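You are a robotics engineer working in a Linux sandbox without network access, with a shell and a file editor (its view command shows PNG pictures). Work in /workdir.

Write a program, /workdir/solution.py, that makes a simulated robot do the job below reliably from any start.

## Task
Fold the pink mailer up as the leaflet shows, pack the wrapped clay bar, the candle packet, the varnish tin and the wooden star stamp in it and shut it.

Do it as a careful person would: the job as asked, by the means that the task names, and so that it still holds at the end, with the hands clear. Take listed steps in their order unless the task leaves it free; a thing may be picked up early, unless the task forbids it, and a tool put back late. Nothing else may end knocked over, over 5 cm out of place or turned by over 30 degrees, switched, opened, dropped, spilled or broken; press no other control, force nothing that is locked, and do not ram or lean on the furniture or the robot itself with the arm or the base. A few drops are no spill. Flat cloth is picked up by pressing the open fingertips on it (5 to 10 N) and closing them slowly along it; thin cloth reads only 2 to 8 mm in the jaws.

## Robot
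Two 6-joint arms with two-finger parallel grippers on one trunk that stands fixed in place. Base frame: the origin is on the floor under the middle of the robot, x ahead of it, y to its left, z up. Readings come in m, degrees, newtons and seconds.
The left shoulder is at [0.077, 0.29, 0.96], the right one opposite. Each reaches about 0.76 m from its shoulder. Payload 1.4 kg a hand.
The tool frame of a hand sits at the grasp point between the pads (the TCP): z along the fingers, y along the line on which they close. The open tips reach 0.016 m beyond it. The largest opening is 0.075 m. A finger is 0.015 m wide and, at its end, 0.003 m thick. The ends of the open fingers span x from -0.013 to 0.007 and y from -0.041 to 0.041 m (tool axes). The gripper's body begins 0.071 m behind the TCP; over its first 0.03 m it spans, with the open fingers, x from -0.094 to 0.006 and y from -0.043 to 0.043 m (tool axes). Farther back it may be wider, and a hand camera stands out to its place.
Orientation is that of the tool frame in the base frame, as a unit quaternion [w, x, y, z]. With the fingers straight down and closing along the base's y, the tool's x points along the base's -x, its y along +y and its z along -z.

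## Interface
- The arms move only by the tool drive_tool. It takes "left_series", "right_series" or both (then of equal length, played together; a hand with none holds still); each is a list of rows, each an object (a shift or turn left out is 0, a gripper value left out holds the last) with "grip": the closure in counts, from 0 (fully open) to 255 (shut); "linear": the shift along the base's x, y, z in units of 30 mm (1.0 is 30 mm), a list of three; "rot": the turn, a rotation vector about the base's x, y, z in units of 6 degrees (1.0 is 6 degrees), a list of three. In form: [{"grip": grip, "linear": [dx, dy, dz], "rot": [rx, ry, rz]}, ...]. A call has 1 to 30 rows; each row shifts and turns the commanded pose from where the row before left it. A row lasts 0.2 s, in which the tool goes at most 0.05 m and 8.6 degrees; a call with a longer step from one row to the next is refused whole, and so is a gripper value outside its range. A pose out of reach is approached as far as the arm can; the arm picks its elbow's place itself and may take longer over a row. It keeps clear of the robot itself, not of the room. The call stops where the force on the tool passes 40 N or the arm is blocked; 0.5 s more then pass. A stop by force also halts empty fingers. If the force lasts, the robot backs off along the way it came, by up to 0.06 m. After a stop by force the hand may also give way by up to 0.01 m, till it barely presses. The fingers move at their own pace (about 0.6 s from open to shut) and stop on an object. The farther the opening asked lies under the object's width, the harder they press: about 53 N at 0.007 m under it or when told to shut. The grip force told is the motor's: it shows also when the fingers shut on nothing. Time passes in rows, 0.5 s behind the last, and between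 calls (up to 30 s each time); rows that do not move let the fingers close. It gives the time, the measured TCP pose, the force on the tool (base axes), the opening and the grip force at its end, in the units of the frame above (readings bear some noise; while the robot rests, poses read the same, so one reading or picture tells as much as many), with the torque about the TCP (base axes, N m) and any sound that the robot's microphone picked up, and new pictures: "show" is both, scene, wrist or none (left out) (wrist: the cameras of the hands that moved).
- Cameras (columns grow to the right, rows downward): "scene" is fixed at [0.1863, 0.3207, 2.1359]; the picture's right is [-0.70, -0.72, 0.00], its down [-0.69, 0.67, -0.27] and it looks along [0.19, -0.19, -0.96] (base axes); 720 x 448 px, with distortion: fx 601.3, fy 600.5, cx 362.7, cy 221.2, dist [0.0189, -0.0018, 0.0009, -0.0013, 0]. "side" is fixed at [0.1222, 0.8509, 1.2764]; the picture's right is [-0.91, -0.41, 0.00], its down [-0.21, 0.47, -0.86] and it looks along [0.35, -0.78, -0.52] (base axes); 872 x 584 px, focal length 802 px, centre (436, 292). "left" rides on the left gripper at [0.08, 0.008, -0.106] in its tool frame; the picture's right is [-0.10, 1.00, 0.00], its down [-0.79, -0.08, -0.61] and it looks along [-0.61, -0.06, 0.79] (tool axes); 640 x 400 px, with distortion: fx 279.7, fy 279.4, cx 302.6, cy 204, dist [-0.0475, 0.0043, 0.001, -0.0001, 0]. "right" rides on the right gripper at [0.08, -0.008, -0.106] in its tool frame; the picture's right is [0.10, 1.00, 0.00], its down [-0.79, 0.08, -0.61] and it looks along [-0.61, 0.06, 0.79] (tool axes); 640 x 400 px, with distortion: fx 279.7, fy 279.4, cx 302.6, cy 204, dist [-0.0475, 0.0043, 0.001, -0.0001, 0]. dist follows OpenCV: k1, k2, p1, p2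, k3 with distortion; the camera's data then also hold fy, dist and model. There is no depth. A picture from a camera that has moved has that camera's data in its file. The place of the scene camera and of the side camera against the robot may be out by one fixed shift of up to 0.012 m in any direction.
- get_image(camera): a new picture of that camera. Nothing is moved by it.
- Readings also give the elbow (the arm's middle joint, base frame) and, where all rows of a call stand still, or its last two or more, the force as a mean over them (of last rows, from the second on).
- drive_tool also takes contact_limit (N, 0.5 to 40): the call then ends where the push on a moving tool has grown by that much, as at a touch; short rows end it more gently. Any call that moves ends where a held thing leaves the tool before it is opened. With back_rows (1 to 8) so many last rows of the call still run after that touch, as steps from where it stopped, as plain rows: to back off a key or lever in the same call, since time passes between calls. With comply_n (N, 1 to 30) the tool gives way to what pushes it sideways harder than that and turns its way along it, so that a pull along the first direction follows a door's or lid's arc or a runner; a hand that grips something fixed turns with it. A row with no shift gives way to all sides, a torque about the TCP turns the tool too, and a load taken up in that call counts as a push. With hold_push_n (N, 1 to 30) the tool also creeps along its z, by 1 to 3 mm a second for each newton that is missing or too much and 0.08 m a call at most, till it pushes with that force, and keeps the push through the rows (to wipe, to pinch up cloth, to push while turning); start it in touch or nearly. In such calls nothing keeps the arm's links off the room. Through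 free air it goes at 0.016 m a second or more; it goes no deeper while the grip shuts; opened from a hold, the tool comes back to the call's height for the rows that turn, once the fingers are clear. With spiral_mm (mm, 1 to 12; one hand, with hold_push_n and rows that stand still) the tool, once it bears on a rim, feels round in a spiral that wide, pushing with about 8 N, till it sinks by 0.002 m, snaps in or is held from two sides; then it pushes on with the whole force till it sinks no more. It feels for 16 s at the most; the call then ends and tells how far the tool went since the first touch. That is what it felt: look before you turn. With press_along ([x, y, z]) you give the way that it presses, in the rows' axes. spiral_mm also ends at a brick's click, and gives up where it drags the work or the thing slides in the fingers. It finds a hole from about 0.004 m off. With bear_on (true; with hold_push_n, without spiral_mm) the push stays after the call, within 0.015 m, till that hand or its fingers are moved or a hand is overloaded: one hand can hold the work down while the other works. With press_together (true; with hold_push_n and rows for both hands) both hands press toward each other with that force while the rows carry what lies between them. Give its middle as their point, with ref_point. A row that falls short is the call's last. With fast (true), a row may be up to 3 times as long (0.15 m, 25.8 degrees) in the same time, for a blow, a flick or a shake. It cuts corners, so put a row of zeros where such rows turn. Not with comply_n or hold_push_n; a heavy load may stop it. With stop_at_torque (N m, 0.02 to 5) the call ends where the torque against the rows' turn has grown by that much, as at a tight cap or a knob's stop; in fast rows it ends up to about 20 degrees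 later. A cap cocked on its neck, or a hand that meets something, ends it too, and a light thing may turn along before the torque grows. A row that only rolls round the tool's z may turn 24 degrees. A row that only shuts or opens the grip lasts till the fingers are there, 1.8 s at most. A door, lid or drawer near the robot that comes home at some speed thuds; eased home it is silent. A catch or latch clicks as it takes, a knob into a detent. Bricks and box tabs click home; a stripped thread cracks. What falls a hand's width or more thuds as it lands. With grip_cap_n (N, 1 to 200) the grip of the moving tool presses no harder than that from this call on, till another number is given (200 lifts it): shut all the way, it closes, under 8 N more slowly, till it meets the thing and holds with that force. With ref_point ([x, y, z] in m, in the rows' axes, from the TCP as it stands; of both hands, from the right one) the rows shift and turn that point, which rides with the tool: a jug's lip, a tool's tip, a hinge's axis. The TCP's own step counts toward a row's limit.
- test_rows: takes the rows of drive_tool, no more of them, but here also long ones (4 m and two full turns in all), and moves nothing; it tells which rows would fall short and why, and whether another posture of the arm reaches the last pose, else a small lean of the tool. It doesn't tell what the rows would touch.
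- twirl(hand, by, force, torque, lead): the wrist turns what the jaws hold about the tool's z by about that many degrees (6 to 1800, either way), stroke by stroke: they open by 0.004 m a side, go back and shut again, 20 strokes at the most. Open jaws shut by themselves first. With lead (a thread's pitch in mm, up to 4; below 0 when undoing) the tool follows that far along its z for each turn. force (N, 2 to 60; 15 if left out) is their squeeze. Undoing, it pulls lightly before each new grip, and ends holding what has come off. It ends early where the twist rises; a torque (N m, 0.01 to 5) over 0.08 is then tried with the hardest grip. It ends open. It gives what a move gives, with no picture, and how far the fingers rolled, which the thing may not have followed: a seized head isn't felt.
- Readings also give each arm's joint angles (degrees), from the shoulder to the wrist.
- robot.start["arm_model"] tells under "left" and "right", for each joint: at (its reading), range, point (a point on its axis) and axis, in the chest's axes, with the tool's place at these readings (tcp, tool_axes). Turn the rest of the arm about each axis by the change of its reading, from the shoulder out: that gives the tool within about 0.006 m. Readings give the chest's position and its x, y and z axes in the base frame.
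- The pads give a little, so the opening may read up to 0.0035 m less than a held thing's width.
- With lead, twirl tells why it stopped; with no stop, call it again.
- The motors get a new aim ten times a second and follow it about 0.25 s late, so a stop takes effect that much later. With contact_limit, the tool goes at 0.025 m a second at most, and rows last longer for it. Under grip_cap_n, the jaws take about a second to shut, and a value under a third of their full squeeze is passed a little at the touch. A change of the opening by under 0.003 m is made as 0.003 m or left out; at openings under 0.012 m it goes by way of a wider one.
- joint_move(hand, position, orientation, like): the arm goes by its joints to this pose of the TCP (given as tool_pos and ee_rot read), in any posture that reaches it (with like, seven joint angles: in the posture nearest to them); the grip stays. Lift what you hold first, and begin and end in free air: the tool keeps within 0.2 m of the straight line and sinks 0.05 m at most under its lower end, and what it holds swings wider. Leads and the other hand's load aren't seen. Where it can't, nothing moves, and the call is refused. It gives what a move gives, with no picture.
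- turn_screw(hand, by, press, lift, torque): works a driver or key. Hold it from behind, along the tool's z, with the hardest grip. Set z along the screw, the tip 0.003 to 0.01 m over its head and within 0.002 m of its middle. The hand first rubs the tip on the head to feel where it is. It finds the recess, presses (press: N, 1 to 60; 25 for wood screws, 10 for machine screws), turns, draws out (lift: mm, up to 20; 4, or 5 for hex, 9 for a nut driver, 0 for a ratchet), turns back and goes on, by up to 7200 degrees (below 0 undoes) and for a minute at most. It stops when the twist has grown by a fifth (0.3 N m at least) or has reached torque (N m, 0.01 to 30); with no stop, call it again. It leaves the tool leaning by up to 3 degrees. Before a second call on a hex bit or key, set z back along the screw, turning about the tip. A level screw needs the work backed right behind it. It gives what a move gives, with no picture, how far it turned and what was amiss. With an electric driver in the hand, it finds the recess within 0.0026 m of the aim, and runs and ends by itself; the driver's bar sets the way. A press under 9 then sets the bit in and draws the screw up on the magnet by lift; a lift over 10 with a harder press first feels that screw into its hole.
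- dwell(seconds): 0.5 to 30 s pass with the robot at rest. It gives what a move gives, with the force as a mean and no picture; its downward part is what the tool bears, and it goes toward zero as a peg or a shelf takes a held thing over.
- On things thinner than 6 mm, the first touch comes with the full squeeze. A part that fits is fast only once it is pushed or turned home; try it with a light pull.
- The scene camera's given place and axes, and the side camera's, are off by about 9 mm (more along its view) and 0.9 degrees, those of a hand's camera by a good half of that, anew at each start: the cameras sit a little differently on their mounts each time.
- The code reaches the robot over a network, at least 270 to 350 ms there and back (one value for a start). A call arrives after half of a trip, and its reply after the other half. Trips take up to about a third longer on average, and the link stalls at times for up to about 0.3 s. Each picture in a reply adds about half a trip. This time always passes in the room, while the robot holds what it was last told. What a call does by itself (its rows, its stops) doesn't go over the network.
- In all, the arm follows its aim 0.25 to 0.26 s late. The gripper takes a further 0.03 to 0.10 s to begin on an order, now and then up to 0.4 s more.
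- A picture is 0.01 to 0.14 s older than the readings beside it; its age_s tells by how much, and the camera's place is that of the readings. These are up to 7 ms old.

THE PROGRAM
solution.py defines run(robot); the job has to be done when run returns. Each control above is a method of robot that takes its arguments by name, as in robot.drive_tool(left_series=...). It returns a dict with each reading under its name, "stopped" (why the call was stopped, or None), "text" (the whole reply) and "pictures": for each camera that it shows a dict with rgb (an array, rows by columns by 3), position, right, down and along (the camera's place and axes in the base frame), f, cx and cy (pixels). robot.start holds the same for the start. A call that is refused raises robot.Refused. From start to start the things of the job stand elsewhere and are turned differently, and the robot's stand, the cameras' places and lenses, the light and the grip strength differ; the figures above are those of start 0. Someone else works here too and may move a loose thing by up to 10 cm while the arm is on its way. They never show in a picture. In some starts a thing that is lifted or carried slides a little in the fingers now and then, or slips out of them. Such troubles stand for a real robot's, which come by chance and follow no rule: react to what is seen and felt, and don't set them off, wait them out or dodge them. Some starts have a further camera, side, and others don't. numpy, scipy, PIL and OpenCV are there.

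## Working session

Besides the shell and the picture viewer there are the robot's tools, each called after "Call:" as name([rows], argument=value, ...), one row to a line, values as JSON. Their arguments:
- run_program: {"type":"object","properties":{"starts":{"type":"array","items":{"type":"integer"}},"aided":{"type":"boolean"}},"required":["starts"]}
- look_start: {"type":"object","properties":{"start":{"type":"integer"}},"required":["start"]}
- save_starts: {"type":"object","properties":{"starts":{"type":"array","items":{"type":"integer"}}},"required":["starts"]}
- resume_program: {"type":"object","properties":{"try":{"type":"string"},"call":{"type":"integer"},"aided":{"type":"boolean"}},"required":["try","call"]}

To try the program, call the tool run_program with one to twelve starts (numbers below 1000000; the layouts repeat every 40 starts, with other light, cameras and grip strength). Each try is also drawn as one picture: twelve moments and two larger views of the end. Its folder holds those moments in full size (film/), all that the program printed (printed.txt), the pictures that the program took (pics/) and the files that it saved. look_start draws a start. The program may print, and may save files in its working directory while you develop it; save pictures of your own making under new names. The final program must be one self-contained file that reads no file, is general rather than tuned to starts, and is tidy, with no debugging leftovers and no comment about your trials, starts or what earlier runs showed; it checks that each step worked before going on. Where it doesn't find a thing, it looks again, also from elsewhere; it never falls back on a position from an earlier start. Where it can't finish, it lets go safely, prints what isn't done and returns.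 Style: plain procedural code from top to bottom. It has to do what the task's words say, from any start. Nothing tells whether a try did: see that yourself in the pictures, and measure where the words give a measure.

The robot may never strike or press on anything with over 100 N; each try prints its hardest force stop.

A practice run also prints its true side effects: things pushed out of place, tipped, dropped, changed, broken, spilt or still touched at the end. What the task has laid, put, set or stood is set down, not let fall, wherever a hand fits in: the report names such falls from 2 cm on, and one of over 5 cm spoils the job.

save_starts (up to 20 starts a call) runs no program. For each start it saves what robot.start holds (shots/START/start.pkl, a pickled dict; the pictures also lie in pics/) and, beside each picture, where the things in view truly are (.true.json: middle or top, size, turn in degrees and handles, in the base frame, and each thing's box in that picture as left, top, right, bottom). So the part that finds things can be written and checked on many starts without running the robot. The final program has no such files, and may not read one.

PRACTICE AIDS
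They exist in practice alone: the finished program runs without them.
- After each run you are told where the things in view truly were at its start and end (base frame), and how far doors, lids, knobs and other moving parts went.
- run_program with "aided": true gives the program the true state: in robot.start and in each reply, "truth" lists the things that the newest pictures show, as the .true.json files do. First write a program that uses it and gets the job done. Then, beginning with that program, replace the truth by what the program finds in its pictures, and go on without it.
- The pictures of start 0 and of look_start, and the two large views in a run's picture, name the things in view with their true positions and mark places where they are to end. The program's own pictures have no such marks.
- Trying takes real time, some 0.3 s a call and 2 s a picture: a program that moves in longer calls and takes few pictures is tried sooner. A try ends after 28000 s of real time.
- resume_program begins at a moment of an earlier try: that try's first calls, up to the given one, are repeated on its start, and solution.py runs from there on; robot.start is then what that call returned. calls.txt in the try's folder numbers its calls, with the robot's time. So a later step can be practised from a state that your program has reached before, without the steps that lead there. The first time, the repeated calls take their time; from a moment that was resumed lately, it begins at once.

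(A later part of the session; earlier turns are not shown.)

```bash
cd /workdir && wc -l src/*.py dev/hooks.py && cat dev/e3.py
```

```text
   369 src/a_core.py
   207 src/a_shape.py
   295 src/b_see.py
   104 src/b_things.py
   126 src/c_survey.py
   163 src/c_things.py
   515 src/d_fold.py
   160 src/e_lid.py
   102 src/f_run.py
   148 dev/hooks.py
  2189 total
OPT.update(lean=True, tries=0, stop=10, cams='scene left right', only='F B LT LI RT RI')
```

```bash
cd /workdir && cat src/a_core.py
```

```text
"""Fold the pink mailer, pack the four things in it and shut it.

Lengths are in millimetres and angles in degrees throughout. The mailer's own frame has its
origin on the table under the middle of its floor, x to its right wall and y to its lid.
"""
import re
from itertools import chain as chained, islice, product

import cv2
import numpy as np
from scipy.spatial import cKDTree
from scipy.spatial.distance import cdist

HANDS = ("left", "right")
SIDE = {"left": 1, "right": -1}
TABLE = 740.0
CARD = 3.0
UP = np.array([0.0, 0.0, 1.0])
S = {}


class Setback(Exception):
    """A step has not worked; the text says how."""


def other(hand):
    return HANDS[1 - HANDS.index(hand)]


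# ---------------------------------------------------------------- rotations

def turn(vector):
    return cv2.Rodrigues(np.radians(np.asarray(vector, float)))[0]


def turn_of(matrix):
    return np.degrees(cv2.Rodrigues(np.ascontiguousarray(matrix))[0].ravel())


def about_z(angle):
    return turn([0, 0, angle])


def wrap(angle):
    return (angle + 180) % 360 - 180


def unit(v):
    return np.asarray(v, float) / np.linalg.norm(v)


def bearing(v):
    return np.degrees(np.arctan2(v[1], v[0]))


def square_up(matrix):
    u, _, v = np.linalg.svd(matrix)
    return u @ v


def from_quaternion(q):
    sine = np.linalg.norm(q[1:])
    return turn(np.array(q[1:]) / max(sine, 1e-9) * 2 * np.degrees(np.arctan2(sine, q[0])))


def to_quaternion(matrix):
    v = np.radians(turn_of(matrix))
    angle = max(np.linalg.norm(v), 1e-9)
    return [float(np.cos(angle / 2))] + [float(x) for x in v / angle * np.sin(angle / 2)]


def attitude(heading, pitch=0.0, roll=0.0):
    """Fingers down, heels to the heading; pitch swings the tips there, roll swings them to its left."""
    return about_z(heading) @ turn([roll, 0, 0]) @ turn([0, -pitch, 0]) @ np.diag([-1.0, 1.0, -1.0])


# ---------------------------------------------------------------- the arms

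JOINTS = [0, 1, 3, 4, 5, 6]
STIFFNESS = np.array([80.0, 80.0, 80.0, 10.0, 10.0, 10.0])       # N m per radian
DEAD_BAND = np.array([0.25, 1.3, 0.9, 0.9, 0.75, 0.55])          # lag that friction causes
SAG = np.array([0.0, 0.07, 0.1, 0.6, 0.6, 0.0])                  # degrees per N m of weight
LINK_MASS = np.array([1.47, 0.98, 0.47, 0.4, 0.6])
TIP = np.array([0.0, 0.0, 16.0])
OPEN = 75.0
# Calibration: joint offsets, turn and shift of the base, turn and shift of the hand's camera.
CAL_SPREAD = np.array([1.2, 1.2, 0.8, 2.8, 1.2, 4.0, 0.5, 0.8, 1.0, 7, 5, 2, 0.35, 0.35, 0.35, 5, 5, 5])


def read_joints(hand):
    """The joint angles, refined with the finer reading of the tool's pose."""
    reply = S["reply"]
    place = np.array(reply[hand + "_tool_pos"]) * 1000
    q = np.array(reply[hand + "_joint angles"])[JOINTS]
    finer = solve(S[hand], place, from_quaternion(reply[hand + "_ee_rot"]), q)[0]
    return q + np.clip(finer - q, -0.05, 0.05)


def set_up_arms(robot):
    S.clear()
    S.update(robot=robot, reply=robot.start, box=None, folds={}, items={}, fixtures=np.zeros((1, 3)),
             cameras={}, sightings=[], fingertips={}, heard=[], holder=None)
    chest = np.array(robot.start["chest position"]) * 1000
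    for hand in HANDS:
        model = robot.start["arm_model"][hand]
        axis = np.array(model["axis"])[JOINTS]
        S[hand] = arm = dict(
            at=np.array(model["at"])[JOINTS], limits=np.array(model["range"])[JOINTS],
            point=np.array(model["point"])[JOINTS] * 1000 + chest,
            axis=axis / np.linalg.norm(axis, axis=1)[:, None],
            tcp=np.array(model["tcp"]) * 1000 + chest, axes=square_up(np.array(model["tool_axes"]).T),
            cal=np.zeros(18), dead=DEAD_BAND.copy(), bias=np.zeros(6), drag=np.zeros(6),
            push=np.zeros(6), width=OPEN, lags=[])
        arm["q"] = arm["aim"] = read_joints(hand)
        arm["sent"] = chain(arm, arm["q"])[:2]
        lens = robot.start["pictures"][hand]
        place, axes = arm["sent"]
        arm["mount"] = (axes.T @ (np.array(lens["position"]) * 1000 - place),
                        axes.T @ square_up(np.c_[lens["right"], lens["down"], lens["along"]]))


def chain(arm, q):
    """Place and axes of the TCP by the arm's model, and a point on each joint with its axis."""
    axes, shift = np.eye(3), np.zeros(3)
    points, lines = np.empty((6, 3)), np.empty((6, 3))
    for i in range(6):
        points[i], lines[i] = axes @ arm["point"][i] + shift, axes @ arm["axis"][i]
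        axes = axes @ turn(arm["axis"][i] * (q[i] - arm["at"][i]))
        shift = points[i] - axes @ arm["point"][i]
    return axes @ arm["tcp"] + shift, axes @ arm["axes"], points, lines


def solve(arm, place, axes, q):
    """Joint angles near q that put the model's TCP there, and by how much they miss."""
    q = np.array(q, float)
    for _ in range(40):
        p, a, points, lines = chain(arm, q)
        miss = np.r_[place - p, np.radians(turn_of(axes @ a.T)) * 200]
        if np.linalg.norm(miss) < 0.01:
            break
        jacobian = np.vstack([np.cross(lines, p - points).T, lines.T * 200])
        step = jacobian.T @ np.linalg.solve(jacobian @ jacobian.T + 4 * np.eye(6), miss)
        q += np.degrees(step * min(1, 0.3 / np.abs(step).max()))
    return q, np.linalg.norm(miss)


def sag(arm, q):
    _, axes, p, lines = chain(arm, q)
    centres = np.array([(p[1] + p[2]) / 2, (p[2] + p[3]) / 2, (p[3] + p[4]) / 2, p[4], p[5] + 20 * axes[:, 2]])
    torque = np.zeros(6)
    for j in range(1, 5):
        lever = LINK_MASS[j - 1:] @ (centres[j - 1:] - p[j]) / 1000
        torque[j] = 9.81 * (lever[0] * lines[j, 1] - lever[1] * lines[j, 0])
    return SAG * torque


BASE_PIVOT = np.array([430.0, 0.0, TABLE])


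def true_pose(arm, q, cal=None):
    """Where the fingertips truly are at these readings, and the tool's axes."""
    cal = arm["cal"] if cal is None else cal
    place, axes = chain(arm, q + cal[:6] + sag(arm, q))[:2]
    base = turn(cal[6:9])
    return base @ (place + axes @ TIP - BASE_PIVOT) + BASE_PIVOT + cal[9:12], base @ axes


def camera_pose(arm, q, cal=None):
    cal = arm["cal"] if cal is None else cal
    tip, axes = true_pose(arm, q, cal)
    return tip + axes @ (arm["mount"][0] + cal[15:18] - TIP), axes @ turn(cal[12:15]) @ arm["mount"][1]


def joints_for(arm, tip, axes, near=None):
    """The readings at which the fingertips are truly there, and the room left to the joints' ends."""
    cal = arm["cal"]
    base = turn(cal[6:9])
    axes = base.T @ axes
    place = base.T @ (tip - BASE_PIVOT - cal[9:12]) + BASE_PIVOT - axes @ TIP
    if near is None:
        wrist = place - axes @ [44.0, 0.0, 166.0] - arm["point"][0]
        bearing = np.degrees(np.arctan2(wrist[1], wrist[0]))
        heel = np.degrees(np.arctan2(-axes[1, 0], -axes[0, 0]))
        near = np.array([bearing * arm["axis"][0, 2], 45.0, 95.0, 30.0, 90.0, 0.0])
        near[5] = -wrap(heel - bearing) * arm["axis"][0, 2]
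    q, miss = solve(arm, place, axes, near)
    q = q - cal[:6] - sag(arm, q - cal[:6])
    room = np.minimum(q - arm["limits"][:, 0], arm["limits"][:, 1] - q)
    room[2] -= 12
    return q, room.min() if miss < 0.1 else -90.0


def tip_now(hand):
    return true_pose(S[hand], read_joints(hand))


def tip_meant(hand):
    return true_pose(S[hand], S[hand]["q"])


# ---------------------------------------------------------------- moving

def to(tip=None, axes=None, width=None, push=(0, 0, 0), free=False, step=None):
    """A waypoint: place of the fingertips, tool axes, opening, and the force that the tips are to exert
    (with the torque about them, where there are six numbers).

    A free waypoint is reached by any clear way rather than along a line; step is its own pace."""
    return dict(tip=tip, axes=axes, width=width, push=np.r_[push, np.zeros(6 - len(push))], free=free, step=step)


def yield_of(arm, q, push):
    """How far the joints give under a force at the fingertips."""
    place, axes, points, lines = chain(arm, q)
    return np.degrees((np.cross(lines, place + axes @ TIP - points) @ push[:3] + lines @ push[3:]) / 1000 / STIFFNESS)


def plan_leg(arm, start, goal, count):
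    """The rows of one leg: joint angles, force and opening for each."""
    q, push, width = start
    tip, axes = true_pose(arm, q)
    end_tip = tip if goal["tip"] is None else np.asarray(goal["tip"], float)
    end_axes = axes if goal["axes"] is None else goal["axes"]
    width = width if goal["width"] is None else goal["width"]
    swing = turn_of(end_axes @ axes.T)
    rows = []
    for k in np.arange(1, count + 1) / count:
        q, room = joints_for(arm, tip + (end_tip - tip) * k, turn(swing * k) @ axes, q)
        if room < 0:
            raise Setback("a pose that the job needs is out of reach")
        rows.append((q, push + (goal["push"] - push) * k, width))
    return rows


def leg_length(arm, start, goal, step, swing):
    poses = [true_pose(arm, start[0])] + [true_pose(arm, row[0]) for row in plan_leg(arm, start, goal, 3)]
    far = max(np.linalg.norm(b[0] - a[0]) for a, b in zip(poses, poses[1:])) * 3
    wide = max(np.linalg.norm(turn_of(b[1] @ a[1].T)) for a, b in zip(poses, poses[1:])) * 3
    firm = np.linalg.norm((goal["push"] - start[1])[:3]) / 4
    return int(np.ceil(max(far / (goal["step"] or step), wide / swing, firm, 1) - 1e-6))


def move(left=None, right=None, step=30.0, swing=7.0, rest=0, show=None, **options):
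    """Take one or both hands through their waypoints together; step and swing are the pace of a row."""
    ways = {hand: way if isinstance(way, list) else [way]
            for hand, way in zip(HANDS, (left, right)) if way is not None}
    for hand in list(ways):
        if ways[hand][0]["free"]:
            travel(hand, ways[hand][0], show if len(ways[hand]) == 1 else None)
            ways[hand] = ways[hand][1:]
    ways = {hand: way for hand, way in ways.items() if way}
    if not ways:
        return
    plans = {hand: [(S[hand]["q"], S[hand]["push"], S[hand]["width"])] for hand in ways}
    for leg in range(max(map(len, ways.values()))):
        goals = {hand: way[leg] if leg < len(way) else to(push=way[-1]["push"]) for hand, way in ways.items()}
        count = max(leg_length(S[hand], plans[hand][-1], goals[hand], step, swing) for hand in ways)
        for hand in ways:
            plans[hand] += plan_leg(S[hand], plans[hand][-1], goals[hand], count)
    aims = {hand: [aim_for(S[hand], *row) for row in plan[1:] + plan[-1:] * rest] for hand, plan in plans.items()}
    send(aims, show, **options)


def aim_for(arm, q, push, width):
    """The pose to command so that the soft joints come to q against friction and the force."""
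    arm["drag"] = np.clip(arm["drag"] + (q - arm["q"]) / 0.15, -1, 1)
    arm.update(q=q, push=push, width=width)
    aim = q + arm["drag"] * arm["dead"] + arm["bias"] + yield_of(arm, q, push)
    arm["aim"] = np.clip(aim, arm["limits"][:, 0] + 0.5, arm["limits"][:, 1] - 0.5)
    return chain(arm, arm["aim"])[:2] + (width,)


def send(aims, show=None, **options):
    """Command the poses in turn."""
    series, leads_to = {hand: [] for hand in aims}, []
    for k, poses in enumerate(zip(*aims.values())):
        steps = [(place - S[hand]["sent"][0], turn_of(axes @ S[hand]["sent"][1].T))
                 for hand, (place, axes, _) in zip(aims, poses)]
        parts = int(max(max(np.linalg.norm(d) / 49.5, np.linalg.norm(r) / 8.5) for d, r in steps)) + 1
        leads_to += [k] * parts
        for hand, (place, axes, width), (d, r) in zip(aims, poses, steps):
            series[hand] += [dict(linear=(d / parts / 30).tolist(), rot=(r / parts / 6).tolist(),
                                  grip=int(round(255 * (1 - width / OPEN))))] * parts
            S[hand]["sent"] = (place, axes)
    for first in range(0, len(leads_to), 30):
        extra = dict(show=show) if show and first + 30 >= len(leads_to) else {}
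        reply = call("drive_tool", **{hand + "_series": rows[first:first + 30] for hand, rows in series.items()}, **extra, **options)
        lost = re.search(r"row (\d+).*left the tool", reply["text"])
        if lost:
            last = {hand: S[hand]["sent"] + (S[hand]["width"],) for hand in HANDS}
            for hand in HANDS:
                S[hand]["sent"] = chain(S[hand], read_joints(hand))[:2]
            reached = leads_to[min(first + int(lost[1]), len(leads_to) - 1)]
            for hand in set(HANDS) - set(aims):
                send({hand: [last[hand]] * 2})
            return send({hand: poses[reached:] for hand, poses in aims.items()}, show, **options)
        if reply["stopped"] or "out of reach" in reply["text"]:
            for hand in HANDS:
                take_stock(hand)
            raise Setback("a move was cut short: " + str(reply["stopped"] or "out of reach"))


def call(name, **arguments):
    try:
        reply = getattr(S["robot"], name)(**arguments)
    except S["robot"].Refused as refusal:
        for hand in HANDS:
            take_stock(hand)
        raise Setback("a call was refused: " + str(refusal))
    if "clock" in reply:
        S["reply"] = reply
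    S["heard"] += re.findall("click", reply["text"])
    return reply


def drive(hand, way, **pace):
    move(**{hand: way}, **pace)


def opening(hand):
    return S["reply"][hand + "_width"] * 1000


def astray(hand):
    return tip_now(hand)[0] - tip_meant(hand)[0]


def insist(holds, fault):
    if not holds:
        raise Setback(fault)


def take_stock(hand):
    """After a move that was cut short, go on from where the arm is."""
    arm = S[hand]
    arm.update(q=read_joints(hand), push=np.zeros(6), drag=np.zeros(6))
    arm["sent"] = chain(arm, arm["q"])[:2]


def anchor(hand):
    """Set the commanded pose outright, in free air, so that the rows count from a known place."""
    arm = S[hand]
    place, axes = chain(arm, arm["q"])[:2]
    like = np.insert(arm["q"], 2, 0.0).tolist()
    call("joint_move", hand=hand, position=(place / 1000).tolist(), orientation=to_quaternion(axes), like=like)
    arm.update(sent=(place, axes), aim=arm["q"].copy(), drag=np.zeros(6))


def learn_friction(hand):
    """Refit each joint's lag from the moves that ended in free air."""
    arm = S[hand]
    arm["lags"].append((arm["drag"].copy(), arm["aim"] - read_joints(hand)))
    drag, lag = (np.array(x) for x in zip(*arm["lags"][-24:]))
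    for j in range(6):
        sure = np.abs(drag[:, j]) > 0.99
        rows = np.vstack([np.c_[drag[sure, j], np.ones(sure.sum())], np.eye(2)])
        arm["dead"][j], arm["bias"][j] = np.linalg.lstsq(rows, np.r_[lag[sure, j], DEAD_BAND[j], 0], rcond=None)[0]


def give_of(arm, q):
    """How far the fingertips give way for each newton, as a matrix."""
    place, axes, points, lines = chain(arm, q)
    levers = np.cross(lines, place + axes @ TIP - points)
    return levers.T @ (levers / STIFFNESS[:, None]) / 1000


def force_short(hand):
    """The further force that would bring the fingertips to where they are meant to be."""
    arm = S[hand]
    return np.linalg.solve(give_of(arm, arm["q"]) + 1.5 * np.eye(3), tip_meant(hand)[0] - tip_now(hand)[0])
```

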